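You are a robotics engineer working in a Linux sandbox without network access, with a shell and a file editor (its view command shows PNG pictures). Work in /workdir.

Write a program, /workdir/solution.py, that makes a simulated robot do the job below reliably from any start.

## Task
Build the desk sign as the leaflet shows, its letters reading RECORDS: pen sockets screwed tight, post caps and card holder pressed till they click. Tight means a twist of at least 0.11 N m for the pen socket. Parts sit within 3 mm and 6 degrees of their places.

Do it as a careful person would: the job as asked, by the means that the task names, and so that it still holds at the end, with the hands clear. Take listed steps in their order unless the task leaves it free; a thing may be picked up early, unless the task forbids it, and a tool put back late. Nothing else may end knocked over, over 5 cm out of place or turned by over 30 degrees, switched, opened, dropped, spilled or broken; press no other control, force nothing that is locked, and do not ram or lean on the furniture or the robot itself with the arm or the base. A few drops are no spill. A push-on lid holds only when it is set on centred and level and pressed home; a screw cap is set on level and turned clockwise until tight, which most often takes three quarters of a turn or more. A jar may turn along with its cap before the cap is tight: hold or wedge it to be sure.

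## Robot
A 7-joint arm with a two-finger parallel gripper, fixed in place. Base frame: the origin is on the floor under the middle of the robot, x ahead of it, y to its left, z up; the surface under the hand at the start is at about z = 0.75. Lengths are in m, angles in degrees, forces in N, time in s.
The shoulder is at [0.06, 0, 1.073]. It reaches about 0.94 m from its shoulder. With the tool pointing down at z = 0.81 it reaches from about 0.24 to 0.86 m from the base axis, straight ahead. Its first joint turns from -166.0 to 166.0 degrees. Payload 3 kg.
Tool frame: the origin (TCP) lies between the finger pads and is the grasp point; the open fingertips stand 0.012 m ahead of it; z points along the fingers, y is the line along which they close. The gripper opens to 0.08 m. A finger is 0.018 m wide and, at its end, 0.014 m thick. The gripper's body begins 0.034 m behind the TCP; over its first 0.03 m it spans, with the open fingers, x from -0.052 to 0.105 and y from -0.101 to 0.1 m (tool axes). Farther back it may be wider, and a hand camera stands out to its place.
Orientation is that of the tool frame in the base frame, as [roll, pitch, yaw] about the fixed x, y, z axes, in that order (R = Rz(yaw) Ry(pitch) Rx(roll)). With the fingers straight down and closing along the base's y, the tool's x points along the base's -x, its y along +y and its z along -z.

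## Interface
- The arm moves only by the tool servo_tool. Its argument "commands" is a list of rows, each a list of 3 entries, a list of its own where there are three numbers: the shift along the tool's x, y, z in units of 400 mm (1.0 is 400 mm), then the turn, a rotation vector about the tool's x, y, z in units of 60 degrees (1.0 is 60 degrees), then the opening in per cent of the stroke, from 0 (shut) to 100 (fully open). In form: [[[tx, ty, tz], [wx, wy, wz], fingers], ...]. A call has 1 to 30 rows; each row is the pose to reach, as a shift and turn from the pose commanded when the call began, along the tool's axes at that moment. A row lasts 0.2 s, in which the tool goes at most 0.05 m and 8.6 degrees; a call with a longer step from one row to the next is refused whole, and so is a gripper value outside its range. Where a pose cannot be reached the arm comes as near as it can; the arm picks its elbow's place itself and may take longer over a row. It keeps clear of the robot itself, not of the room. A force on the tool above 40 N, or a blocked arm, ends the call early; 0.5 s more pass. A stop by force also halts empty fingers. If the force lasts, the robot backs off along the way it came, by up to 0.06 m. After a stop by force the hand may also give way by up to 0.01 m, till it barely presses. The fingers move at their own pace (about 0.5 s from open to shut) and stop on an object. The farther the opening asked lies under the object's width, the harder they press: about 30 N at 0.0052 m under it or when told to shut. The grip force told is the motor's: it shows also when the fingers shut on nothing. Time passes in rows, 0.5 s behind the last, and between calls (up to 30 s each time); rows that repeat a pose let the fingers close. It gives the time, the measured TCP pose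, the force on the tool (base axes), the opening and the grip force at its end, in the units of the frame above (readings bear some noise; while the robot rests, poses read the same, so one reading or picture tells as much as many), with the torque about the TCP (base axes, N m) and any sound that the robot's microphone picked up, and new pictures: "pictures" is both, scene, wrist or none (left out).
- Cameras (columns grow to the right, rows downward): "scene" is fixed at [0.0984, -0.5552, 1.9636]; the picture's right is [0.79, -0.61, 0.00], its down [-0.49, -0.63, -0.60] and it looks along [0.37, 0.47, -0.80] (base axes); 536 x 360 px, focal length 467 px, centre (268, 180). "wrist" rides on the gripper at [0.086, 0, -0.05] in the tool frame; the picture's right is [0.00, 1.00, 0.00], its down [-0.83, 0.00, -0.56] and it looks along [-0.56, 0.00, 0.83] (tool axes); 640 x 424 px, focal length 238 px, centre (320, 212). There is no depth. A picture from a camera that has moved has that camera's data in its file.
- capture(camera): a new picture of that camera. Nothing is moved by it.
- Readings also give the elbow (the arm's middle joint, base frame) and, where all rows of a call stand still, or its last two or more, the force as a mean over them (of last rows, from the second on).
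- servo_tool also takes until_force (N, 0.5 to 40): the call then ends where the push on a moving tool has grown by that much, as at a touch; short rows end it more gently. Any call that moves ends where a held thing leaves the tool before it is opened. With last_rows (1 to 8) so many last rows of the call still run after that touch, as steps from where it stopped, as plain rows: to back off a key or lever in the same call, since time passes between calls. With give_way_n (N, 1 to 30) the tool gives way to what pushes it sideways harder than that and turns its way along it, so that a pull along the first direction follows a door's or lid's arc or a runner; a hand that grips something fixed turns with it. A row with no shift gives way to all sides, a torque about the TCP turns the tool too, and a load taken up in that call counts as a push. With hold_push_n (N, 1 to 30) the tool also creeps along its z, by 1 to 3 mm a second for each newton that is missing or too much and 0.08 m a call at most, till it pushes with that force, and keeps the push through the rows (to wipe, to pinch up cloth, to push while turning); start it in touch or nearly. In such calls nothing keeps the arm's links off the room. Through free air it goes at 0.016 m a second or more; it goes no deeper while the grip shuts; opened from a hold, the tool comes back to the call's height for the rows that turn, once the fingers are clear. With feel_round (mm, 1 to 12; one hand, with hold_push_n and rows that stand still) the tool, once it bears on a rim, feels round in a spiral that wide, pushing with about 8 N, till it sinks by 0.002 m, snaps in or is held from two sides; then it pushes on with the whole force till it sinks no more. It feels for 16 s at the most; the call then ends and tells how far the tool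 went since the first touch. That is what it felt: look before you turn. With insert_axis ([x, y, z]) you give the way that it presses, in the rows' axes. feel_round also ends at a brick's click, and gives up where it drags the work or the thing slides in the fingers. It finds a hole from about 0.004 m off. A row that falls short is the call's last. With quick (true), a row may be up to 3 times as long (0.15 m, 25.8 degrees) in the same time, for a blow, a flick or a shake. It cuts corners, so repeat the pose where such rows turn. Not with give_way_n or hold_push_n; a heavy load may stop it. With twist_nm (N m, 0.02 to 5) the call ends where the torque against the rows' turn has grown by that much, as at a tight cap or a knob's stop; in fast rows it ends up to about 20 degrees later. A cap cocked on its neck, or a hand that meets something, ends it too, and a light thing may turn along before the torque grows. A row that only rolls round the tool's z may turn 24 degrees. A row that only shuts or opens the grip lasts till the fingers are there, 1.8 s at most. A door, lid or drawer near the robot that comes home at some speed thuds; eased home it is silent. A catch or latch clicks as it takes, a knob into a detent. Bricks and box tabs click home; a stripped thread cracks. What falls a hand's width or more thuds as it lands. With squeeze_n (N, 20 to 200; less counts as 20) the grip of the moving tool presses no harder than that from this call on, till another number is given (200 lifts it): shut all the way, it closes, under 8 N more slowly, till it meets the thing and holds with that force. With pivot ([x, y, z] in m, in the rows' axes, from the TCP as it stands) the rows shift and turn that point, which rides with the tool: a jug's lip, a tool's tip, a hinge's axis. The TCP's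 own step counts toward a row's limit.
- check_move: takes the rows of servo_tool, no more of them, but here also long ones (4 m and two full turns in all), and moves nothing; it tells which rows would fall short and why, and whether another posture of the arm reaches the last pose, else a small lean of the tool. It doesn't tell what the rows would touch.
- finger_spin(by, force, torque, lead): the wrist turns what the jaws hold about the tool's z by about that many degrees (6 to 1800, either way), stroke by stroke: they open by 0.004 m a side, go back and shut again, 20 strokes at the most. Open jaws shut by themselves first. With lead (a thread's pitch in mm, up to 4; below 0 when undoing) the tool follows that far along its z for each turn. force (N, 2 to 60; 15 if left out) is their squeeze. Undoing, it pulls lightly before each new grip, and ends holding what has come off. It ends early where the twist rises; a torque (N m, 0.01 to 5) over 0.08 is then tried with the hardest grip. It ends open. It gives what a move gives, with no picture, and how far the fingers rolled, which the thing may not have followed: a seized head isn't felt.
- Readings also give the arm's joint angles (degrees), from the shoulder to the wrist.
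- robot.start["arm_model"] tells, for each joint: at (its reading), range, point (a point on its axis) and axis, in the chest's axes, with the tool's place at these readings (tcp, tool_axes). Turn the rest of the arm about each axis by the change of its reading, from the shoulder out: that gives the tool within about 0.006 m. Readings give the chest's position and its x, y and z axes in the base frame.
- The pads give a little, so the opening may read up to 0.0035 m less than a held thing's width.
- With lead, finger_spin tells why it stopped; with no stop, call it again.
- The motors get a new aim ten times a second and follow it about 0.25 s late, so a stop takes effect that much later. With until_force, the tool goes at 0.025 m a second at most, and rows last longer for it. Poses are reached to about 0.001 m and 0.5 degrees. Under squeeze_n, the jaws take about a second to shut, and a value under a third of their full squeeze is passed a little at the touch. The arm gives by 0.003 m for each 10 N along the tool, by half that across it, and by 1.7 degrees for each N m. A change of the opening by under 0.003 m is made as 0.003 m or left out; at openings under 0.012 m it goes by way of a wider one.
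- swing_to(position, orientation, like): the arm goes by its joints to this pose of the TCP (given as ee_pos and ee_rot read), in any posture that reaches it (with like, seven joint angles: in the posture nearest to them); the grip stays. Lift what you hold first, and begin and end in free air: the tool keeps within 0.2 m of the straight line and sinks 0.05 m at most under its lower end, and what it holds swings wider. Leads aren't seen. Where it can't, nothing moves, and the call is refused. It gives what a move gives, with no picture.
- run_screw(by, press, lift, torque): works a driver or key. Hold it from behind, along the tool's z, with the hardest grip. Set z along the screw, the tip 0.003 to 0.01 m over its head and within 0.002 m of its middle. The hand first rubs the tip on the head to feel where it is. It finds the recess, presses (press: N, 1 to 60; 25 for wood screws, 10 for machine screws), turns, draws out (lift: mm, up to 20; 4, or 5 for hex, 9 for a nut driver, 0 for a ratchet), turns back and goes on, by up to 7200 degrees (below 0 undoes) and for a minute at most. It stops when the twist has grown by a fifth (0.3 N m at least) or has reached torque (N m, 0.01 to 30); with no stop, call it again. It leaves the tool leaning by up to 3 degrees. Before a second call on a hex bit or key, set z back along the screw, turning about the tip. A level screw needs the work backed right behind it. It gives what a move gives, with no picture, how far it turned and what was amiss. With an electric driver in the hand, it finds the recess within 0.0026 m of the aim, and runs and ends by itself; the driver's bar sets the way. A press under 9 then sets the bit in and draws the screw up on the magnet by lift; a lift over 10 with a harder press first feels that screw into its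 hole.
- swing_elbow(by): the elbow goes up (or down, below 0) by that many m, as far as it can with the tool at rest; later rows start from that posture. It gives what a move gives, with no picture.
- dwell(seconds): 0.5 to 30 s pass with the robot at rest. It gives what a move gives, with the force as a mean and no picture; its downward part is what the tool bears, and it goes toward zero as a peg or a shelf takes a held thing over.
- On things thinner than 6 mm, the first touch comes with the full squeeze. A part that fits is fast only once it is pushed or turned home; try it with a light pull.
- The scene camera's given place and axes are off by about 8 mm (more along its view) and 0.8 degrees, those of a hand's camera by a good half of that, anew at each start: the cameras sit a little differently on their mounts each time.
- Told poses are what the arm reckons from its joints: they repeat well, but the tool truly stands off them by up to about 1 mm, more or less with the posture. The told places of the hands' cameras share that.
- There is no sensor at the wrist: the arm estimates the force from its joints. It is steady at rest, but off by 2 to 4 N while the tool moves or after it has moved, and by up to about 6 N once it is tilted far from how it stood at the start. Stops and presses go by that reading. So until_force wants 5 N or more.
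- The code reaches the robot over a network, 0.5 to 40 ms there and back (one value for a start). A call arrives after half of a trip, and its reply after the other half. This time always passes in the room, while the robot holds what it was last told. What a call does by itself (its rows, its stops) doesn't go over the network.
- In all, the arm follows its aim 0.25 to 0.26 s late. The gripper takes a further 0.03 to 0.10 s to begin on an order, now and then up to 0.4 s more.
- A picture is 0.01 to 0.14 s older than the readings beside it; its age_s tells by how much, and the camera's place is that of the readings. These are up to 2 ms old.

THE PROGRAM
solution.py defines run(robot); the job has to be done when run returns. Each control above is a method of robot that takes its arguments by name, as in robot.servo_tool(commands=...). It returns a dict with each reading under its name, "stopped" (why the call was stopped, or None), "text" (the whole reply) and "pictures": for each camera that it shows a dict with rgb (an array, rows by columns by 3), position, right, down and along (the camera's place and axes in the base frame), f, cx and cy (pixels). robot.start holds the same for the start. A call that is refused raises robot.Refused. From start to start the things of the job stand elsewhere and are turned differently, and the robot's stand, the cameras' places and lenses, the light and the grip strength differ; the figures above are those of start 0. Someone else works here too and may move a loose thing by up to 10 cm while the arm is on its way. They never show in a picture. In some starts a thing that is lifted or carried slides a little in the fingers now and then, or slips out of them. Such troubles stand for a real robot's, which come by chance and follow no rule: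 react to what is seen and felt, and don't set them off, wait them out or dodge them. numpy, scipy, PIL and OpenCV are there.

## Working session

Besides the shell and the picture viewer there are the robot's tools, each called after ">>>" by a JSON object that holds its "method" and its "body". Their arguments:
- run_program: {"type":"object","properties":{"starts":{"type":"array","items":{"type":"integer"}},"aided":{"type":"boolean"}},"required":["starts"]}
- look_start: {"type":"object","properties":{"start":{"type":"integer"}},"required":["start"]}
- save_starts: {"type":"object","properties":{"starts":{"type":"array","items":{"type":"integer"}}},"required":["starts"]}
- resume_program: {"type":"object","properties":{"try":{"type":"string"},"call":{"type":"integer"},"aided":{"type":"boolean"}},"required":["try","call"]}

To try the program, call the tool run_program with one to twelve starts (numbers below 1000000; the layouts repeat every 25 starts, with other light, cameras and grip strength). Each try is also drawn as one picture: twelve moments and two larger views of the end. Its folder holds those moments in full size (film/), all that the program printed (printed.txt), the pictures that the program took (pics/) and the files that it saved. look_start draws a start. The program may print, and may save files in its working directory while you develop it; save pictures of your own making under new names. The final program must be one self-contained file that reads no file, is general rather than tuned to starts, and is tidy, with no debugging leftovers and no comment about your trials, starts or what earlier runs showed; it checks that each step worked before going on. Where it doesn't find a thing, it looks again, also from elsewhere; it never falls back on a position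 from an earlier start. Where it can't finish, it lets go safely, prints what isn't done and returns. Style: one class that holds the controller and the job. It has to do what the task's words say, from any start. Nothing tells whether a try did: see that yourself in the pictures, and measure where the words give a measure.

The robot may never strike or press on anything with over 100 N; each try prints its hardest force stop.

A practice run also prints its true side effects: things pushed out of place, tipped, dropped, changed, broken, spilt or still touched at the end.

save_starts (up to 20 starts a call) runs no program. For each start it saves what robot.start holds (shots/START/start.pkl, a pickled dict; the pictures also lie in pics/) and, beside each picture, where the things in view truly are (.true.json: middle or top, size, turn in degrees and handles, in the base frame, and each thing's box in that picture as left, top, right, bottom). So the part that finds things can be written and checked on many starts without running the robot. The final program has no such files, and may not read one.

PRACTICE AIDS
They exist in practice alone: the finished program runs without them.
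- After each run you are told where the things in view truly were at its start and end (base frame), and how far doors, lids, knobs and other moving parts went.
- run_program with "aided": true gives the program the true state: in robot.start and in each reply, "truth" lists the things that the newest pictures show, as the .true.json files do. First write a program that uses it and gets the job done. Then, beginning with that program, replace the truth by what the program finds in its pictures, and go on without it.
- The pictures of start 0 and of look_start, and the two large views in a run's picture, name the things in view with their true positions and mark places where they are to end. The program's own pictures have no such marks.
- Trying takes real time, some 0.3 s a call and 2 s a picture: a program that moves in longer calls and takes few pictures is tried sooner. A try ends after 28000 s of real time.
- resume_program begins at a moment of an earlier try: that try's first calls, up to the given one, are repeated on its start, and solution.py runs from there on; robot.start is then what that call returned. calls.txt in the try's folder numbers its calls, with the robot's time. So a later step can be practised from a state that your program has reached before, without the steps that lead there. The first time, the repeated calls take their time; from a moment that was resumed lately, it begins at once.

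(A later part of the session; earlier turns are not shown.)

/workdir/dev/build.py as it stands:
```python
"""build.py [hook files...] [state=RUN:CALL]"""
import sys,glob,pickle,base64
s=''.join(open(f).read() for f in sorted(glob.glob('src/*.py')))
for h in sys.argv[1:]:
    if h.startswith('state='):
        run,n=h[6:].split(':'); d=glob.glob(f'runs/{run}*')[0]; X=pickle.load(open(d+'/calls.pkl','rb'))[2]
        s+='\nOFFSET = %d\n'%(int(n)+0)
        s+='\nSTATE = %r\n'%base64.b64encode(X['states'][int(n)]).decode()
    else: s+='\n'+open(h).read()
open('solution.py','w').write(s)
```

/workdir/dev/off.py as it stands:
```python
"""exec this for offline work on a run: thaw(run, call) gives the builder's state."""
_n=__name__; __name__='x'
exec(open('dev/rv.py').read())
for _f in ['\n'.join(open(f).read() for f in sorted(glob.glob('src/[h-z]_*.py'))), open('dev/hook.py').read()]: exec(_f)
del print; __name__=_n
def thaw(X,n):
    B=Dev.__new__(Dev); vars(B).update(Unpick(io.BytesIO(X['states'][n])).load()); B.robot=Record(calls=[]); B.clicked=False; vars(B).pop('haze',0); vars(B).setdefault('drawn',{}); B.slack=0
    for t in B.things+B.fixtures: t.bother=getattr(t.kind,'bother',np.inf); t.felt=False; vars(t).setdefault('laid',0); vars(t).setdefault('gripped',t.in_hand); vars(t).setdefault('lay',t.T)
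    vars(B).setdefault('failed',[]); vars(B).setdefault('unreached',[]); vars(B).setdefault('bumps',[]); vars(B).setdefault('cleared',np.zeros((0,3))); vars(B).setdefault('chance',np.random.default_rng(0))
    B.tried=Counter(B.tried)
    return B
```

View /workdir/runs/049_start195/film.png

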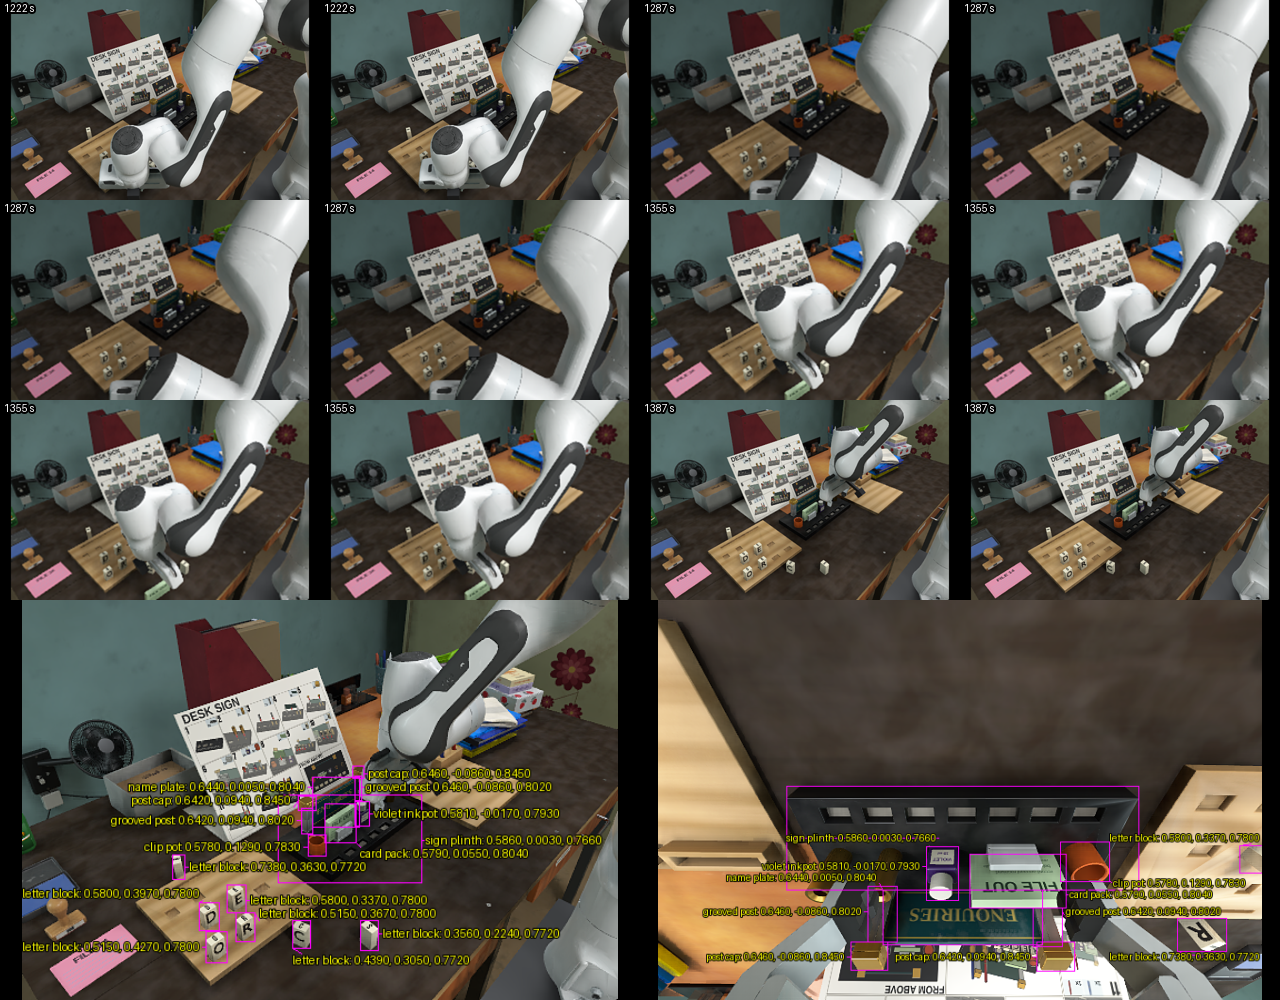

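```bash
cd /workdir && python dev/build.py && wc -l solution.py && grep -n "hook\|EXPERIMENT\|open(" solution.py | head; cat dev/fin.py | head -60; cat dev/ends.py; ls runs | tail -30
```

```text
2610 solution.py
"""fin.py RUN... : the closing look at the sign"""
exec(open('dev/off.py').read())
ims=[]
for r in sys.argv[1:]:
    start,calls,X=load_run(r); P=X['plinth']
    tr=[t for t in X['trace'] if t[1]=='plinth']; n=tr[-1][0]; P=tr[-1][2]
    def eye_of(k): return place(inverse(P),np.array(calls[k-1][2]['pictures']['wrist']['position']))
    ns=[k for k in range(max(n-60,20),len(calls)+1) if 'wrist' in calls[k-1][2]['pictures']]
    v=view_of(calls,min(ns[::-1],key=lambda k:round(norm(eye_of(k)-[0,-.13,.25])/.02)),X['mount'])
    eye=place(inverse(P),v.T[:3,3]); c=np.array([0,0,.05]); z=unit(c-eye); x=unit(np.cross(z,UP)); y=np.cross(z,x)
    u,w=np.meshgrid(np.linspace(-.78,.78,420),np.linspace(-.42,.48,242))
    pts=place(P,eye+.25*(z+u[...,None]*x+w[...,None]*y))
    im=(255*(cv2.remap(v.rgb,project(v,pts).astype(np.float32),None,cv2.INTER_CUBIC)/255)**.7).astype(np.uint8)
    cv2.putText(im,r,(2,12),0,.45,(0,255,255)); ims.append(im)
sheet(ims,3)
"""ends.py FILE: lines 'start: x y x y ...' (mm; plinth, 7 letters, 2 posts, plate, red, blue, pot, pack, inkpot)"""
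import sys,numpy as np
N=dict(plate=(0,58),red=(76,-6),blue=(130,-6),pot=(-126,-6),pack=(-51,-6),ink=(20,-6)); ALL=[]
for l in open(sys.argv[1]):
    s,v=l.split(':'); P=np.array(v.split(),float).reshape(-1,2); c=P[0]; let=P[1:8]
    fwd=P[10]-let.mean(0); y=fwd/np.linalg.norm(fwd); x=np.array([y[1],-y[0]])
    order=np.argsort(let@x); po=np.argsort(P[8:10]@x)
    A=np.vstack([[0,0],[0,0],[(40*k,-60) for k in range(-3,4)],[(-89.5,58),(89.5,58)],N['pot'],N['ink']]); Bp=np.vstack([c,c,let[order],P[8:10][po],P[13],P[15]])
    a,b=A-A.mean(0),Bp-Bp.mean(0); t=np.arctan2((a[:,0]*b[:,1]-a[:,1]*b[:,0]).sum(),(a*b).sum()); R=np.array([[np.cos(t),-np.sin(t)],[np.sin(t),np.cos(t)]])
    loc=lambda p:(p-Bp.mean(0))@R+A.mean(0)
    rest=np.linalg.norm(loc(Bp)-A,axis=1).max(); e={k:loc(P[10+i])-v for i,(k,v) in enumerate(N.items())}; ALL.append(list(e.values()))
    print(s,'others<=%.1f'%rest,' '.join('%s %.1f(%.1f,%.1f)'%(k,np.linalg.norm(d),*d) for k,d in e.items() if k in('plate','red','blue','pack')))
print('mean',dict(zip(N,np.mean(ALL,0).round(1).tolist())),'sd',dict(zip(N,np.std(ALL,0).round(1).tolist())))
044_start174
044_start175
044_start176
045_start177
045_start178
045_start179
045_start180
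045_start181
045_start182
045_start183
045_start184
045_start185
045_start186
045_start187
045_start188
046_start181
046_start187
046_start189
046_start190
046_start191
046_start192
046_start193
046_start194
046_start195
046_start196
046_start197
046_start198
047_start196
048_start195
049_start195
```

```bash
cd /workdir && (OMP_NUM_THREADS=1 python dev/smoke.py 3 > /tmp/s1.txt 2>&1 & OMP_NUM_THREADS=1 python dev/smoke.py 8 > /tmp/s2.txt 2>&1; wait); tail -5 /tmp/s1.txt /tmp/s2.txt
```

```text
tail: option used in invalid context -- 5
```

```bash
cd /workdir && tail -n 5 /tmp/s1.txt; tail -n 5 /tmp/s2.txt; cp solution.py /tmp/final_050.py; cp -r src /tmp/src_050; cat dev/hook.py | head -80
```

```text
3 26 takes 0 slides, 798 s moving, cpu 34: the sign is built
8 28 takes 2 slides, 868 s moving, cpu 32: the sign is built
import pickle, time, traceback, functools
LOG, EXTRA, STATE, EXPERIMENT, OFFSET = [], {'trace': [], 'states': {}}, None, None, 0
import io, base64
SHARED = {n: v for n, v in globals().items() if isinstance(v, Record) and n.isupper()}
SHARED.update({'SEAT%d' % k: v for k, v in enumerate(globals().get('SEATS', []))})
class Pick(pickle.Pickler):
    def persistent_id(s, o):
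        if isinstance(o, Record): return next((n for n, v in SHARED.items() if v is o), None)
    def reducer_override(s, o):
        return NotImplemented
class Unpick(pickle.Unpickler):
    def persistent_load(s, n): return SHARED[n]
    def find_class(s, m, n): return Record if n == 'Record' else super().find_class(m, n)
import sys, types
sys.modules.setdefault('rec', types.ModuleType('rec')).Record = Record; Record.__module__ = 'rec'
def freeze(B):
    f = io.BytesIO(); Pick(f).dump({k: v for k, v in vars(B).items() if k not in ('robot', 'reply')}); return f.getvalue()
import builtins
def log(*a): LOG.append(' '.join(map(str, a)))
def print(*a): log('PRINT', *a)
class Spy:
    def __init__(s, robot):
        s.robot, s.start, s.Refused, s.calls, s.pics = robot, robot.start, robot.Refused, [('skip', {}, {'pictures': {}})] * OFFSET, 0
    def __getattr__(s, name):
        def call(**k):
            r = getattr(s.robot, name)(**k)
            slim = {a: b for a, b in r.items() if a != 'pictures'}
            slim['pictures'] = {c: {a: b for a, b in p.items() if a != 'rgb'} for c, p in (r.get('pictures') or {}).items()}
            s.calls.append((name, k, slim))
            o = ' '.join('%s=%s' % (a[:9], b) for a, b in k.items() if a not in ('commands', 'camera', 'insert_axis', 'squeeze_n'))
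            extra = {a: b for a, b in r.items() if a not in ('time_s', 'ee_pos', 'ee_rot', 'ft_force', 'torque', 'finger_gap', 'finger_force', 'joint angles', 'elbow', 'chest position', 'chest axes', 'text', 'pictures', 'stopped', 'truth') and not a.startswith(('joints allow', 'stopped in', 'mean force', 'stops so'))}
            if name not in ('capture', 'swing_elbow') and (o or extra or r.get('stopped')):
                log('     #%d' % len(s.calls), name[:6], o, 'z %.1f' % (r['ee_pos'][2] * 1000 - 750), 'F', r['ft_force'], 'gap %.1f' % (r['finger_gap'] * 1000), (r.get('stopped') or '').replace('stopped in ', '').replace('the force on the tool changed by as much as was asked', 'touch').split(';')[0], extra or '')
            return r
        return call
def brief(T, P):
    U = inverse(P) @ T; e = Rotation.from_matrix(U[:3, :3]).as_euler('xyz', degrees=True)
    return '(%.1f %.1f %.1f | %.1f %.1f %.1f)' % (*U[:3, 3] / MM, *e)
def delta(A, B, c=np.zeros(3), axes=np.eye(3)):
    return '[%.1f %.1f %.1f | %.1f %.1f %.1f]' % (*(place(B, c) - place(A, c)) @ axes / MM, *turn_between(A, B) @ axes)
class Dev(SignBuilder):
    def keep(s): EXTRA['states'][len(s.robot.calls)] = freeze(s)
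    def work_on(s, seat):
        s.keep(); log('STEP', s.n(), SEATS.index(seat), seat.kind.name, seat.label); return super().work_on(seat)
    def misfit(s, thing, seat):
        m = super().misfit(thing, seat)
        if m < 3: log('   misfit %.2f' % m)
        return m
    def see_lean(s, pen, seat):
        super().see_lean(pen, seat); s.tr(pen.kind.name, pen.T); log('   LEAN', s.n(), pen.kind.name, np.round(pen.T[:3, 2] @ s.site[:3, :2] * 57.3, 1))
    def forget(s, thing): log('  FORGET', s.n(), thing.kind.name, brief(thing.T, s.site)); super().forget(thing)
    def adopt(s, *a):
        k = len(s.things); super().adopt(*a)
        if EXTRA.get('surveyed') or STATE:
            for t in s.things[k:]: log('  FOUND', s.n(), t.kind.name, '%.2f' % t.score, brief(t.T, s.site))
    def bring_over(s, *a): s.keep(); log('  OVER', s.n()); r = s.goal = super().bring_over(*a); s.keep(); return r
    def n(s): return '#%d' % len(s.robot.calls)
    def tr(s, name, T): EXTRA['trace'].append((len(s.robot.calls), name, T)); EXTRA.update(mount=s.mount, gains=s.gains, plinth=s.site)
    def survey(s):
        super().survey(); EXTRA['surveyed'] = 1; log('SURVEY', s.n(), 'plinth', np.round(s.site[:3, 3], 4), round(heading(s.site[:3, 0]), 2), ' '.join(f'{t.kind.name[-6:]}:{t.score:.2f}' for t in s.things), 'missing', [k.name for k in PARTS if s.missing(k)])
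    def refit(s, thing, view, *a):
        T = thing.T
        try: return super().refit(thing, view, *a)
        finally: s.tr(thing.kind.name, thing.T); log('   refit', s.n(), thing.kind.name, '%.2f' % thing.score, brief(thing.T, s.site), delta(T, thing.T, thing.kind.centre, s.site[:3, :3]), np.round(np.sort(np.max(thing.evidence, 1))[::-1][:2], 1) if len(thing.evidence) > 1 else '')
    def check_hold(s, view):
        T = s.held.T; super().check_hold(view); s.tr(s.held.kind.name, s.held.T); log('   hold', s.n(), '%.2f' % s.held.score, delta(T, s.held.T, s.held.kind.centre, s.tool[:3, :3]))
    def seat_seen(s, seat, view):
        T = super().seat_seen(seat, view); log('   seat', delta(s.plinth.T @ seat.T, T, axes=s.site[:3, :3])); return T
    def take(s, thing, grip, label=None, **k):
        log('  TAKE', s.n(), thing.kind.name, label, brief(thing.T, s.site), 'tool', brief(thing.T @ grip.T, s.site), 'open %.0f cost %.1f' % (grip.opening / MM, grip.cost), 'rough' if grip.rough else 'aside' if getattr(grip, 'then', 1) else 'home', 'cpu %.0f' % time.process_time())
        super().take(thing, grip, label, **k)
    def slide(s, m):
        log('  SLIDE', s.n(), 'tray' if m.things[0] in s.trays else m.things[0].kind.name, brief(m.things[0].T, s.site), 'by', np.round(m.by @ s.site[:3, :3] / MM), 'tool', brief(m.tool, s.site), 'cost %.1f' % m.cost); super().slide(m)
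    def insert(s, seat, *a):
        r = super().insert(seat, *a); log('   inserted', s.n(), delta(s.goal, s.held.T, axes=s.site[:3, :3])); return r
    def follow_up(s, top, views, *a):
        T = top.T; m = super().follow_up(top, views, *a); s.tr('plinth', s.plinth.T); log('   follow', s.n(), 'plinth' if top is s.plinth else 'tray', '%.2f' % m, delta(T, top.T, axes=s.site[:3, :3])); return m
    def stand_up(s, plate, seat): log('  STANDUP', s.n(), brief(plate.T, s.plinth.T), plate.evidence.ravel().round(1)); super().stand_up(plate, seat)
    def seek(s, kind):
        m = s.missing(kind); super().seek(kind)
```

>>> {"method": "run_program", "body": {"starts": [199,200,201,202,203,204,205,206,207,208,209,210]}}

```text
start 199: the program ran to its end; ended at 1627 s after 870 calls; force stops 0; side effects: none; picture: runs/050_start199/film.png
truly, at the start (base frame, m): sign plinth middle [0.456, -0.442, 0.766], turned -135.0 degrees; letter block middle [0.658, -0.141, 0.78], turned -135.0 degrees; letter block middle [0.808, -0.335, 0.758], turned 21.0 degrees; letter block middle [0.573, -0.226, 0.78], turned -135.0 degrees; letter block middle [0.7, -0.099, 0.78], turned -135.0 degrees; letter block middle [0.763, -0.354, 0.772], turned 123.0 degrees; letter block middle [0.725, -0.166, 0.78], turned -135.0 degrees; letter block middle [0.615, -0.184, 0.78], turned -135.0 degrees; grooved post middle [0.798, -0.19, 0.802], turned -135.0 degrees; grooved post middle [0.759, -0.228, 0.802], turned -135.0 degrees; name plate middle [0.767, -0.293, 0.788], turned -135.0 degrees; red desk pen middle [0.227, -0.811, 0.834], turned -135.0 degrees; blue desk pen middle [0.27, -0.769, 0.834], turned -135.0 degrees; clip pot middle [0.117, -0.697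, 0.781], turned -135.0 degrees; card pack middle [0.343, -0.697, 0.794], turned -135.0 degrees; violet inkpot middle [0.182, -0.593, 0.791], turned -38.0 degrees
truly, at the end (base frame, m): sign plinth middle [0.454, -0.442, 0.766], turned -135.0 degrees; letter block middle [0.498, -0.315, 0.786], turned -135.0 degrees; letter block middle [0.47, -0.343, 0.786], turned -135.0 degrees; letter block middle [0.441, -0.371, 0.786], turned -135.0 degrees; letter block middle [0.413, -0.399, 0.786], turned -135.0 degrees; letter block middle [0.384, -0.428, 0.786], turned -135.0 degrees; letter block middle [0.356, -0.456, 0.786], turned -135.0 degrees; letter block middle [0.327, -0.484, 0.786], turned -135.0 degrees; grooved post middle [0.431, -0.546, 0.802], turned 45.0 degrees; grooved post middle [0.559, -0.42, 0.802], turned -135.0 degrees; name plate middle [0.495, -0.483, 0.804], turned -135.0 degrees; red desk pen middle [0.396, -0.491, 0.854], turned -15.0 degrees; blue desk pen middle [0.357, -0.53, 0.854], turned 90.0 degrees; clip pot middle [0.54, -0.349, 0.783], turned -105.0 degrees; card pack middle [0.488, -0.402, 0.804], turned -135.0 degrees; violet inkpot middle [0.437, -0.452, 0.793], turned 44.0 degrees
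the letter slipped out
the sign is built

start 200: the program ran to its end; ended at 1452 s after 752 calls; force stops 0; side effects: none; picture: runs/050_start200/film.png
truly, at the start (base frame, m): sign plinth middle [0.635, 0.06, 0.766], turned -90.0 degrees; letter block middle [0.565, 0.415, 0.78], turned -90.0 degrees; letter block middle [0.786, 0.411, 0.772], turned 80.0 degrees; letter block middle [0.565, 0.295, 0.78], turned -90.0 degrees; letter block middle [0.565, 0.475, 0.78], turned -90.0 degrees; letter block middle [0.63, 0.325, 0.78], turned -90.0 degrees; letter block middle [0.63, 0.445, 0.78], turned -90.0 degrees; letter block middle [0.416, 0.269, 0.772], turned -98.0 degrees; grooved post middle [0.698, 0.48, 0.802], turned -90.0 degrees; grooved post middle [0.698, 0.425, 0.802], turned -90.0 degrees; name plate middle [0.75, 0.385, 0.788], turned -90.0 degrees; red desk pen middle [0.734, -0.363, 0.834], turned -90.0 degrees; blue desk pen middle [0.735, -0.303, 0.834], turned -90.0 degrees; clip pot middle [0.642, -0.209, 0.781], turned -18.0 degrees; card pack middle [0.735, -0.2, 0.794], turned -90.0 degrees; violet inkpot middle [0.604, -0.275, 0.791], turned -15.0 degrees
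truly, at the end (base frame, m): sign plinth middle [0.633, 0.056, 0.766], turned -90.0 degrees; letter block middle [0.573, 0.017, 0.786], turned -90.0 degrees; letter block middle [0.573, 0.136, 0.786], turned -91.0 degrees; letter block middle [0.572, 0.096, 0.786], turned -90.0 degrees; letter block middle [0.573, 0.057, 0.786], turned -90.0 degrees; letter block middle [0.574, 0.177, 0.786], turned -90.0 degrees; letter block middle [0.572, -0.023, 0.786], turned -90.0 degrees; letter block middle [0.573, -0.063, 0.786], turned -90.0 degrees; grooved post middle [0.69, -0.034, 0.802], turned 90.0 degrees; grooved post middle [0.691, 0.146, 0.802], turned -90.0 degrees; name plate middle [0.691, 0.057, 0.804], turned -90.0 degrees; red desk pen middle [0.627, -0.019, 0.854], turned -105.0 degrees; blue desk pen middle [0.626, -0.073, 0.854], turned 74.0 degrees; clip pot middle [0.627, 0.182, 0.783], turned 58.0 degrees; card pack middle [0.628, 0.108, 0.804], turned -90.0 degrees; violet inkpot middle [0.626, 0.037, 0.793], turned -90.0 degrees
the sign is built

start 201: the program ran to its end; ended at 1522 s after 823 calls; force stops 0; side effects: none; picture: runs/050_start201/film.png
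truly, at the start (base frame, m): sign plinth middle [0.585, 0.01, 0.766], turned -90.0 degrees; letter block middle [0.759, 0.263, 0.763], turned 0.0 degrees; letter block middle [0.58, 0.335, 0.78], turned -90.0 degrees; letter block middle [0.426, 0.234, 0.772], turned 160.0 degrees; letter block middle [0.515, 0.425, 0.78], turned -90.0 degrees; letter block middle [0.58, 0.275, 0.78], turned -90.0 degrees; letter block middle [0.741, 0.355, 0.772], turned -154.0 degrees; letter block middle [0.515, 0.305, 0.78], turned -90.0 degrees; grooved post middle [0.648, 0.43, 0.802], turned -90.0 degrees; grooved post middle [0.648, 0.375, 0.802], turned -90.0 degrees; name plate middle [0.7, 0.335, 0.788], turned -90.0 degrees; red desk pen middle [0.684, -0.413, 0.834], turned -90.0 degrees; blue desk pen middle [0.685, -0.353, 0.834], turned -90.0 degrees; clip pot middle [0.514, -0.189, 0.781], turned -147.0 degrees; card pack middle [0.685, -0.25, 0.794], turned -90.0 degrees; violet inkpot middle [0.563, -0.347, 0.791], turned -48.0 degrees
truly, at the end (base frame, m): sign plinth middle [0.583, 0.009, 0.766], turned -91.0 degrees; letter block middle [0.523, -0.03, 0.786], turned -91.0 degrees; letter block middle [0.524, 0.09, 0.786], turned -90.0 degrees; letter block middle [0.523, 0.049, 0.786], turned -91.0 degrees; letter block middle [0.523, 0.009, 0.786], turned -91.0 degrees; letter block middle [0.525, 0.13, 0.786], turned -90.0 degrees; letter block middle [0.522, -0.071, 0.786], turned -91.0 degrees; letter block middle [0.522, -0.111, 0.786], turned -90.0 degrees; grooved post middle [0.64, -0.082, 0.802], turned 90.0 degrees; grooved post middle [0.642, 0.098, 0.802], turned -90.0 degrees; name plate middle [0.641, 0.009, 0.804], turned 90.0 degrees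; red desk pen middle [0.577, -0.067, 0.854], turned -76.0 degrees; blue desk pen middle [0.575, -0.121, 0.854], turned -174.0 degrees; clip pot middle [0.578, 0.135, 0.783], turned -24.0 degrees; card pack middle [0.577, 0.061, 0.804], turned -90.0 degrees; violet inkpot middle [0.577, -0.012, 0.793], turned -91.0 degrees
the name plate slipped out
the clip pot slipped out
the letter slipped out
the fingers did not close on the red pen
the sign is built

start 202: the program ran to its end; ended at 1328 s after 694 calls; force stops 0; side effects: none; picture: runs/050_start202/film.png
truly, at the start (base frame, m): sign plinth middle [0.644, -0.147, 0.766], turned -90.0 degrees; letter block middle [0.565, 0.215, 0.78], turned -90.0 degrees; letter block middle [0.63, 0.185, 0.78], turned -90.0 degrees; letter block middle [0.565, 0.095, 0.78], turned -90.0 degrees; letter block middle [0.565, 0.275, 0.78], turned -90.0 degrees; letter block middle [0.63, 0.125, 0.78], turned -90.0 degrees; letter block middle [0.63, 0.245, 0.78], turned -90.0 degrees; letter block middle [0.493, 0.136, 0.772], turned 44.0 degrees; grooved post middle [0.698, 0.28, 0.802], turned -90.0 degrees; grooved post middle [0.698, 0.225, 0.802], turned -90.0 degrees; name plate middle [0.75, 0.185, 0.788], turned -90.0 degrees; red desk pen middle [0.726, -0.561, 0.834], turned -87.0 degrees; blue desk pen middle [0.723, -0.501, 0.834], turned -87.0 degrees; clip pot middle [0.589, -0.552, 0.781], turned -159.0 degrees; card pack middle [0.717, -0.398, 0.794], turned -87.0 degrees; violet inkpot middle [0.551, -0.433, 0.791], turned 130.0 degrees
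truly, at the end (base frame, m): sign plinth middle [0.641, -0.148, 0.766], turned -90.0 degrees; letter block middle [0.581, -0.188, 0.786], turned -90.0 degrees; letter block middle [0.581, -0.068, 0.786], turned -90.0 degrees; letter block middle [0.581, -0.108, 0.786], turned -91.0 degrees; letter block middle [0.581, -0.148, 0.786], turned -90.0 degrees; letter block middle [0.582, -0.028, 0.786], turned -90.0 degrees; letter block middle [0.581, -0.228, 0.786], turned -89.0 degrees; letter block middle [0.58, -0.268, 0.786], turned -90.0 degrees; grooved post middle [0.698, -0.238, 0.802], turned 90.0 degrees; grooved post middle [0.7, -0.059, 0.802], turned -90.0 degrees; name plate middle [0.699, -0.149, 0.804], turned -90.0 degrees; red desk pen middle [0.635, -0.224, 0.854], turned -135.0 degrees; blue desk pen middle [0.633, -0.279, 0.854], turned 60.0 degrees; clip pot middle [0.636, -0.021, 0.783], turned -9.0 degrees; card pack middle [0.635, -0.095, 0.804], turned 90.0 degrees; violet inkpot middle [0.635, -0.168, 0.793], turned 90.0 degrees
the red pen has moved
the sign is built

start 203: the program ran to its end; ended at 1342 s after 727 calls; force stops 0; side effects: none; picture: runs/050_start203/film.png
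truly, at the start (base frame, m): sign plinth middle [0.585, -0.04, 0.766], turned -90.0 degrees; letter block middle [0.515, 0.315, 0.78], turned -90.0 degrees; letter block middle [0.58, 0.285, 0.78], turned -90.0 degrees; letter block middle [0.515, 0.195, 0.78], turned -90.0 degrees; letter block middle [0.515, 0.375, 0.78], turned -90.0 degrees; letter block middle [0.58, 0.225, 0.78], turned -90.0 degrees; letter block middle [0.743, 0.242, 0.772], turned 99.0 degrees; letter block middle [0.414, 0.253, 0.772], turned -158.0 degrees; grooved post middle [0.648, 0.38, 0.802], turned -90.0 degrees; grooved post middle [0.648, 0.325, 0.802], turned -90.0 degrees; name plate middle [0.7, 0.285, 0.788], turned -90.0 degrees; red desk pen middle [0.684, -0.463, 0.834], turned -90.0 degrees; blue desk pen middle [0.685, -0.403, 0.834], turned -90.0 degrees; clip pot middle [0.525, -0.46, 0.781], turned -90.0 degrees; card pack middle [0.685, -0.3, 0.794], turned -90.0 degrees; violet inkpot middle [0.499, -0.389, 0.791], turned -161.0 degrees
truly, at the end (base frame, m): sign plinth middle [0.583, -0.043, 0.766], turned -91.0 degrees; letter block middle [0.525, 0.077, 0.786], turned -91.0 degrees; letter block middle [0.524, 0.038, 0.786], turned -90.0 degrees; letter block middle [0.524, -0.002, 0.786], turned -90.0 degrees; letter block middle [0.523, -0.042, 0.786], turned -90.0 degrees; letter block middle [0.522, -0.083, 0.786], turned -90.0 degrees; letter block middle [0.522, -0.123, 0.786], turned -90.0 degrees; letter block middle [0.522, -0.163, 0.786], turned -90.0 degrees; grooved post middle [0.64, -0.134, 0.802], turned 89.0 degrees; grooved post middle [0.642, 0.046, 0.802], turned -91.0 degrees; name plate middle [0.641, -0.044, 0.804], turned -90.0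 degrees; red desk pen middle [0.576, -0.118, 0.854], turned 91.0 degrees; blue desk pen middle [0.575, -0.175, 0.854], turned 74.0 degrees; clip pot middle [0.578, 0.083, 0.783], turned 75.0 degrees; card pack middle [0.578, 0.008, 0.804], turned -90.0 degrees; violet inkpot middle [0.577, -0.063, 0.793], turned -90.0 degrees
the sign is built

start 204: the program ran to its end; ended at 1321 s after 673 calls; force stops 0; side effects: none; picture: runs/050_start204/film.png
truly, at the start (base frame, m): sign plinth middle [0.585, 0.01, 0.766], turned -90.0 degrees; letter block middle [0.733, 0.29, 0.772], turned -140.0 degrees; letter block middle [0.581, 0.339, 0.78], turned -102.0 degrees; letter block middle [0.498, 0.265, 0.78], turned -102.0 degrees; letter block middle [0.536, 0.441, 0.78], turned -102.0 degrees; letter block middle [0.568, 0.28, 0.78], turned -102.0 degrees; letter block middle [0.593, 0.398, 0.78], turned -102.0 degrees; letter block middle [0.511, 0.323, 0.78], turned -102.0 degrees; grooved post middle [0.667, 0.418, 0.802], turned -102.0 degrees; grooved post middle [0.655, 0.364, 0.802], turned -102.0 degrees; name plate middle [0.698, 0.314, 0.788], turned -102.0 degrees; red desk pen middle [0.679, -0.409, 0.834], turned -92.0 degrees; blue desk pen middle [0.682, -0.349, 0.834], turned -92.0 degrees; clip pot middle [0.587, -0.401, 0.781], turned -67.0 degrees; card pack middle [0.686, -0.247, 0.794], turned -92.0 degrees; violet inkpot middle [0.489, -0.342, 0.791], turned 118.0 degrees
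truly, at the end (base frame, m): sign plinth middle [0.584, 0.007, 0.766], turned -90.0 degrees; letter block middle [0.523, -0.033, 0.786], turned -90.0 degrees; letter block middle [0.525, 0.088, 0.786], turned -91.0 degrees; letter block middle [0.524, 0.047, 0.786], turned -90.0 degrees; letter block middle [0.524, 0.008, 0.786], turned -91.0 degrees; letter block middle [0.525, 0.128, 0.786], turned -90.0 degrees; letter block middle [0.523, -0.072, 0.786], turned -91.0 degrees; letter block middle [0.522, -0.112, 0.786], turned -91.0 degrees; grooved post middle [0.642, 0.097, 0.802], turned -91.0 degrees; grooved post middle [0.641, -0.083, 0.802], turned 90.0 degrees; name plate middle [0.642, 0.007, 0.804], turned -90.0 degrees; red desk pen middle [0.577, -0.069, 0.854], turned -90.0 degrees; blue desk pen middle [0.577, -0.123, 0.854], turned 89.0 degrees; clip pot middle [0.579, 0.133, 0.783], turned -98.0 degrees; card pack middle [0.578, 0.059, 0.804], turned -90.0 degrees; violet inkpot middle [0.578, -0.013, 0.793], turned 90.0 degrees
the sign is built

start 205: the program ran to its end; ended at 1399 s after 767 calls; force stops 0; side effects: none; picture: runs/050_start205/film.png
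truly, at the start (base frame, m): sign plinth middle [0.685, -0.04, 0.766], turned -90.0 degrees; letter block middle [0.615, 0.315, 0.78], turned -90.0 degrees; letter block middle [0.835, 0.281, 0.772], turned -91.0 degrees; letter block middle [0.615, 0.195, 0.78], turned -90.0 degrees; letter block middle [0.615, 0.375, 0.78], turned -90.0 degrees; letter block middle [0.68, 0.225, 0.78], turned -90.0 degrees; letter block middle [0.68, 0.345, 0.78], turned -90.0 degrees; letter block middle [0.508, 0.185, 0.772], turned -53.0 degrees; grooved post middle [0.748, 0.38, 0.802], turned -90.0 degrees; grooved post middle [0.748, 0.325, 0.802], turned -90.0 degrees; name plate middle [0.8, 0.285, 0.788], turned -90.0 degrees; red desk pen middle [0.784, -0.463, 0.834], turned -90.0 degrees; blue desk pen middle [0.785, -0.403, 0.834], turned -90.0 degrees; clip pot middle [0.625, -0.46, 0.781], turned -90.0 degrees; card pack middle [0.785, -0.3, 0.794], turned -90.0 degrees; violet inkpot middle [0.589, -0.411, 0.791], turned 73.0 degrees
truly, at the end (base frame, m): sign plinth middle [0.684, -0.041, 0.766], turned -90.0 degrees; letter block middle [0.624, 0.079, 0.786], turned -90.0 degrees; letter block middle [0.624, 0.039, 0.786], turned -90.0 degrees; letter block middle [0.624, 0.0, 0.786], turned -90.0 degrees; letter block middle [0.623, -0.04, 0.786], turned -90.0 degrees; letter block middle [0.624, -0.08, 0.786], turned -90.0 degrees; letter block middle [0.624, -0.121, 0.786], turned -89.0 degrees; letter block middle [0.624, -0.161, 0.786], turned -89.0 degrees; grooved post middle [0.742, 0.049, 0.802], turned -90.0 degrees; grooved post middle [0.741, -0.131, 0.802], turned 90.0 degrees; name plate middle [0.741, -0.041, 0.804], turned -90.0 degrees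; red desk pen middle [0.678, -0.116, 0.854], turned 136.0 degrees; blue desk pen middle [0.678, -0.17, 0.854], turned 16.0 degrees; clip pot middle [0.678, 0.085, 0.783], turned -105.0 degrees; card pack middle [0.678, 0.011, 0.804], turned -90.0 degrees; violet inkpot middle [0.677, -0.06, 0.793], turned 90.0 degrees
the sign is built

start 206: the program ran to its end; ended at 1406 s after 792 calls; force stops 0; side effects: none; picture: runs/050_start206/film.png
truly, at the start (base frame, m): sign plinth middle [0.585, 0.06, 0.766], turned -90.0 degrees; letter block middle [0.515, 0.415, 0.78], turned -90.0 degrees; letter block middle [0.747, 0.391, 0.772], turned 88.0 degrees; letter block middle [0.515, 0.295, 0.78], turned -90.0 degrees; letter block middle [0.515, 0.475, 0.78], turned -90.0 degrees; letter block middle [0.749, 0.471, 0.772], turned 163.0 degrees; letter block middle [0.734, 0.324, 0.772], turned 178.0 degrees; letter block middle [0.357, 0.296, 0.772], turned 155.0 degrees; grooved post middle [0.648, 0.48, 0.802], turned -90.0 degrees; grooved post middle [0.648, 0.425, 0.802], turned -90.0 degrees; name plate middle [0.7, 0.385, 0.788], turned -90.0 degrees; red desk pen middle [0.665, -0.368, 0.834], turned -91.0 degrees; blue desk pen middle [0.667, -0.308, 0.834], turned -91.0 degrees; clip pot middle [0.576, -0.232, 0.781], turned -146.0 degrees; card pack middle [0.669, -0.205, 0.794], turned -91.0 degrees; violet inkpot middle [0.52, -0.117, 0.783], turned 65.0 degrees
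truly, at the end (base frame, m): sign plinth middle [0.583, 0.059, 0.766], turned -90.0 degrees; letter block middle [0.525, 0.18, 0.786], turned -90.0 degrees; letter block middle [0.524, 0.139, 0.786], turned -91.0 degrees; letter block middle [0.524, 0.1, 0.786], turned -90.0 degrees; letter block middle [0.523, 0.059, 0.786], turned -90.0 degrees; letter block middle [0.523, 0.019, 0.786], turned -91.0 degrees; letter block middle [0.522, -0.021, 0.786], turned -91.0 degrees; letter block middle [0.522, -0.061, 0.786], turned -89.0 degrees; grooved post middle [0.642, 0.148, 0.802], turned -90.0 degrees; grooved post middle [0.64, -0.032, 0.802], turned 89.0 degrees; name plate middle [0.641, 0.059, 0.804], turned -91.0 degrees; red desk pen middle [0.577, -0.017, 0.854], turned -150.0 degrees; blue desk pen middle [0.577, -0.069, 0.854], turned -76.0 degrees; clip pot middle [0.578, 0.185, 0.783], turned -57.0 degrees; card pack middle [0.577, 0.109, 0.804], turned 90.0 degrees; violet inkpot middle [0.577, 0.039, 0.793], turned 89.0 degrees
the pen socket slipped out
the letter slipped out
the sign is built

start 207: the program ran to its end; ended at 1218 s after 668 calls; force stops 0; side effects: none; picture: runs/050_start207/film.png
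truly, at the start (base frame, m): sign plinth middle [0.585, 0.01, 0.766], turned -90.0 degrees; letter block middle [0.515, 0.365, 0.78], turned -90.0 degrees; letter block middle [0.58, 0.335, 0.78], turned -90.0 degrees; letter block middle [0.444, 0.287, 0.772], turned 11.0 degrees; letter block middle [0.515, 0.425, 0.78], turned -90.0 degrees; letter block middle [0.58, 0.275, 0.78], turned -90.0 degrees; letter block middle [0.58, 0.395, 0.78], turned -90.0 degrees; letter block middle [0.515, 0.305, 0.78], turned -90.0 degrees; grooved post middle [0.648, 0.43, 0.802], turned -90.0 degrees; grooved post middle [0.648, 0.375, 0.802], turned -90.0 degrees; name plate middle [0.7, 0.335, 0.788], turned -90.0 degrees; red desk pen middle [0.684, -0.413, 0.834], turned -90.0 degrees; blue desk pen middle [0.685, -0.353, 0.834], turned -90.0 degrees; clip pot middle [0.587, -0.41, 0.781], turned -51.0 degrees; card pack middle [0.685, -0.25, 0.794], turned -90.0 degrees; violet inkpot middle [0.542, -0.314, 0.791], turned 106.0 degrees
truly, at the end (base frame, m): sign plinth middle [0.582, 0.009, 0.766], turned -90.0 degrees; letter block middle [0.523, 0.129, 0.786], turned -91.0 degrees; letter block middle [0.523, 0.089, 0.786], turned -90.0 degrees; letter block middle [0.523, 0.049, 0.786], turned -90.0 degrees; letter block middle [0.523, 0.009, 0.786], turned -90.0 degrees; letter block middle [0.522, -0.031, 0.786], turned -90.0 degrees; letter block middle [0.521, -0.071, 0.786], turned -90.0 degrees; letter block middle [0.521, -0.111, 0.786], turned -91.0 degrees; grooved post middle [0.639, -0.081, 0.802], turned 90.0 degrees; grooved post middle [0.64, 0.098, 0.802], turned -90.0 degrees; name plate middle [0.64, 0.009, 0.804], turned -90.0 degrees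; red desk pen middle [0.576, -0.067, 0.854], turned -120.0 degrees; blue desk pen middle [0.575, -0.12, 0.854], turned 74.0 degrees; clip pot middle [0.577, 0.135, 0.783], turned -67.0 degrees; card pack middle [0.577, 0.06, 0.804], turned -91.0 degrees; violet inkpot middle [0.576, -0.011, 0.793], turned 90.0 degrees
the letter slipped out
the sign is built

start 208: the program ran to its end; ended at 1260 s after 683 calls; force stops 0; side effects: none; picture: runs/050_start208/film.png
truly, at the start (base frame, m): sign plinth middle [0.583, -0.093, 0.766], turned -90.0 degrees; letter block middle [0.515, 0.265, 0.78], turned -90.0 degrees; letter block middle [0.744, 0.172, 0.772], turned 172.0 degrees; letter block middle [0.372, 0.136, 0.772], turned 109.0 degrees; letter block middle [0.515, 0.325, 0.78], turned -90.0 degrees; letter block middle [0.778, 0.261, 0.763], turned 18.0 degrees; letter block middle [0.58, 0.295, 0.78], turned -90.0 degrees; letter block middle [0.515, 0.205, 0.78], turned -90.0 degrees; grooved post middle [0.648, 0.33, 0.802], turned -90.0 degrees; grooved post middle [0.648, 0.275, 0.802], turned -90.0 degrees; name plate middle [0.7, 0.235, 0.788], turned -90.0 degrees; red desk pen middle [0.684, -0.513, 0.834], turned -90.0 degrees; blue desk pen middle [0.685, -0.453, 0.834], turned -90.0 degrees; clip pot middle [0.525, -0.51, 0.781], turned -90.0 degrees; card pack middle [0.685, -0.35, 0.794], turned -90.0 degrees; violet inkpot middle [0.487, -0.288, 0.791], turned 94.0 degrees
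truly, at the end (base frame, m): sign plinth middle [0.58, -0.095, 0.766], turned -90.0 degrees; letter block middle [0.52, 0.025, 0.786], turned -90.0 degrees; letter block middle [0.52, -0.015, 0.786], turned -90.0 degrees; letter block middle [0.52, -0.056, 0.786], turned -89.0 degrees; letter block middle [0.52, -0.096, 0.786], turned -89.0 degrees; letter block middle [0.521, -0.135, 0.786], turned -90.0 degrees; letter block middle [0.521, -0.175, 0.786], turned -90.0 degrees; letter block middle [0.521, -0.216, 0.786], turned -90.0 degrees; grooved post middle [0.638, -0.185, 0.802], turned 90.0 degrees; grooved post middle [0.638, -0.005, 0.802], turned -91.0 degrees; name plate middle [0.638, -0.095, 0.804], turned -90.0 degrees; red desk pen middle [0.574, -0.171, 0.854], turned -135.0 degrees; blue desk pen middle [0.576, -0.224, 0.854], turned 135.0 degrees; clip pot middle [0.574, 0.031, 0.783], turned 16.0 degrees; card pack middle [0.574, -0.044, 0.804], turned -89.0 degrees; violet inkpot middle [0.574, -0.115, 0.793], turned 90.0 degrees
the sign is built

start 209: the program ran to its end; ended at 1644 s after 888 calls; force stops 0; side effects: none; picture: runs/050_start209/film.png
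truly, at the start (base frame, m): sign plinth middle [0.585, 0.01, 0.766], turned -90.0 degrees; letter block middle [0.515, 0.365, 0.78], turned -90.0 degrees; letter block middle [0.58, 0.335, 0.78], turned -90.0 degrees; letter block middle [0.515, 0.245, 0.78], turned -90.0 degrees; letter block middle [0.515, 0.425, 0.78], turned -90.0 degrees; letter block middle [0.764, 0.253, 0.758], turned 75.0 degrees; letter block middle [0.58, 0.395, 0.78], turned -90.0 degrees; letter block middle [0.441, 0.307, 0.772], turned 62.0 degrees; grooved post middle [0.648, 0.43, 0.802], turned -90.0 degrees; grooved post middle [0.648, 0.375, 0.802], turned -90.0 degrees; name plate middle [0.7, 0.335, 0.788], turned -90.0 degrees; red desk pen middle [0.684, -0.413, 0.834], turned -90.0 degrees; blue desk pen middle [0.685, -0.353, 0.834], turned -90.0 degrees; clip pot middle [0.544, -0.385, 0.781], turned 47.0 degrees; card pack middle [0.685, -0.25, 0.794], turned -90.0 degrees; violet inkpot middle [0.595, -0.202, 0.791], turned -93.0 degrees
truly, at the end (base frame, m): sign plinth middle [0.582, 0.009, 0.766], turned -91.0 degrees; letter block middle [0.524, 0.13, 0.786], turned -91.0 degrees; letter block middle [0.524, 0.09, 0.786], turned -91.0 degrees; letter block middle [0.524, 0.05, 0.786], turned -91.0 degrees; letter block middle [0.523, 0.01, 0.786], turned -91.0 degrees; letter block middle [0.522, -0.031, 0.786], turned -91.0 degrees; letter block middle [0.521, -0.07, 0.786], turned -91.0 degrees; letter block middle [0.521, -0.111, 0.786], turned -90.0 degrees; grooved post middle [0.639, -0.083, 0.802], turned 89.0 degrees; grooved post middle [0.642, 0.097, 0.802], turned -91.0 degrees; name plate middle [0.64, 0.007, 0.804], turned -91.0 degrees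; red desk pen middle [0.573, -0.068, 0.854], turned -121.0 degrees; blue desk pen middle [0.576, -0.123, 0.854], turned -30.0 degrees; clip pot middle [0.579, 0.135, 0.783], turned -164.0 degrees; card pack middle [0.577, 0.061, 0.804], turned -91.0 degrees; violet inkpot middle [0.576, -0.011, 0.793], turned -90.0 degrees
no letter reads R
no letter reads R
the sign is built

start 210: the program ran to its end; ended at 1371 s after 737 calls; force stops 0; side effects: none; picture: runs/050_start210/film.png
truly, at the start (base frame, m): sign plinth middle [0.635, -0.14, 0.766], turned -90.0 degrees; letter block middle [0.565, 0.215, 0.78], turned -90.0 degrees; letter block middle [0.63, 0.185, 0.78], turned -90.0 degrees; letter block middle [0.516, 0.127, 0.772], turned 102.0 degrees; letter block middle [0.789, 0.277, 0.772], turned -133.0 degrees; letter block middle [0.63, 0.125, 0.78], turned -90.0 degrees; letter block middle [0.789, 0.204, 0.772], turned 30.0 degrees; letter block middle [0.368, 0.106, 0.772], turned 65.0 degrees; grooved post middle [0.698, 0.28, 0.802], turned -90.0 degrees; grooved post middle [0.698, 0.225, 0.802], turned -90.0 degrees; name plate middle [0.75, 0.185, 0.788], turned -90.0 degrees; red desk pen middle [0.734, -0.563, 0.834], turned -90.0 degrees; blue desk pen middle [0.735, -0.503, 0.834], turned -90.0 degrees; clip pot middle [0.575, -0.56, 0.781], turned -90.0 degrees; card pack middle [0.735, -0.4, 0.794], turned -90.0 degrees; violet inkpot middle [0.633, -0.551, 0.791], turned -168.0 degrees
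truly, at the end (base frame, m): sign plinth middle [0.632, -0.141, 0.766], turned -91.0 degrees; letter block middle [0.571, -0.181, 0.786], turned -91.0 degrees; letter block middle [0.573, -0.06, 0.786], turned -90.0 degrees; letter block middle [0.573, -0.1, 0.786], turned -91.0 degrees; letter block middle [0.572, -0.14, 0.786], turned -91.0 degrees; letter block middle [0.574, -0.02, 0.786], turned -91.0 degrees; letter block middle [0.57, -0.22, 0.786], turned -91.0 degrees; letter block middle [0.569, -0.261, 0.786], turned -91.0 degrees; grooved post middle [0.691, -0.053, 0.802], turned -91.0 degrees; grooved post middle [0.688, -0.232, 0.802], turned 89.0 degrees; name plate middle [0.69, -0.143, 0.804], turned -91.0 degrees; red desk pen middle [0.624, -0.216, 0.854], turned 74.0 degrees; blue desk pen middle [0.623, -0.273, 0.854], turned 28.0 degrees; clip pot middle [0.628, -0.015, 0.783], turned 73.0 degrees; card pack middle [0.627, -0.09, 0.804], turned -91.0 degrees; violet inkpot middle [0.626, -0.161, 0.793], turned 89.0 degrees
the post cap is not where it was
the red pen has moved
the sign is built
```

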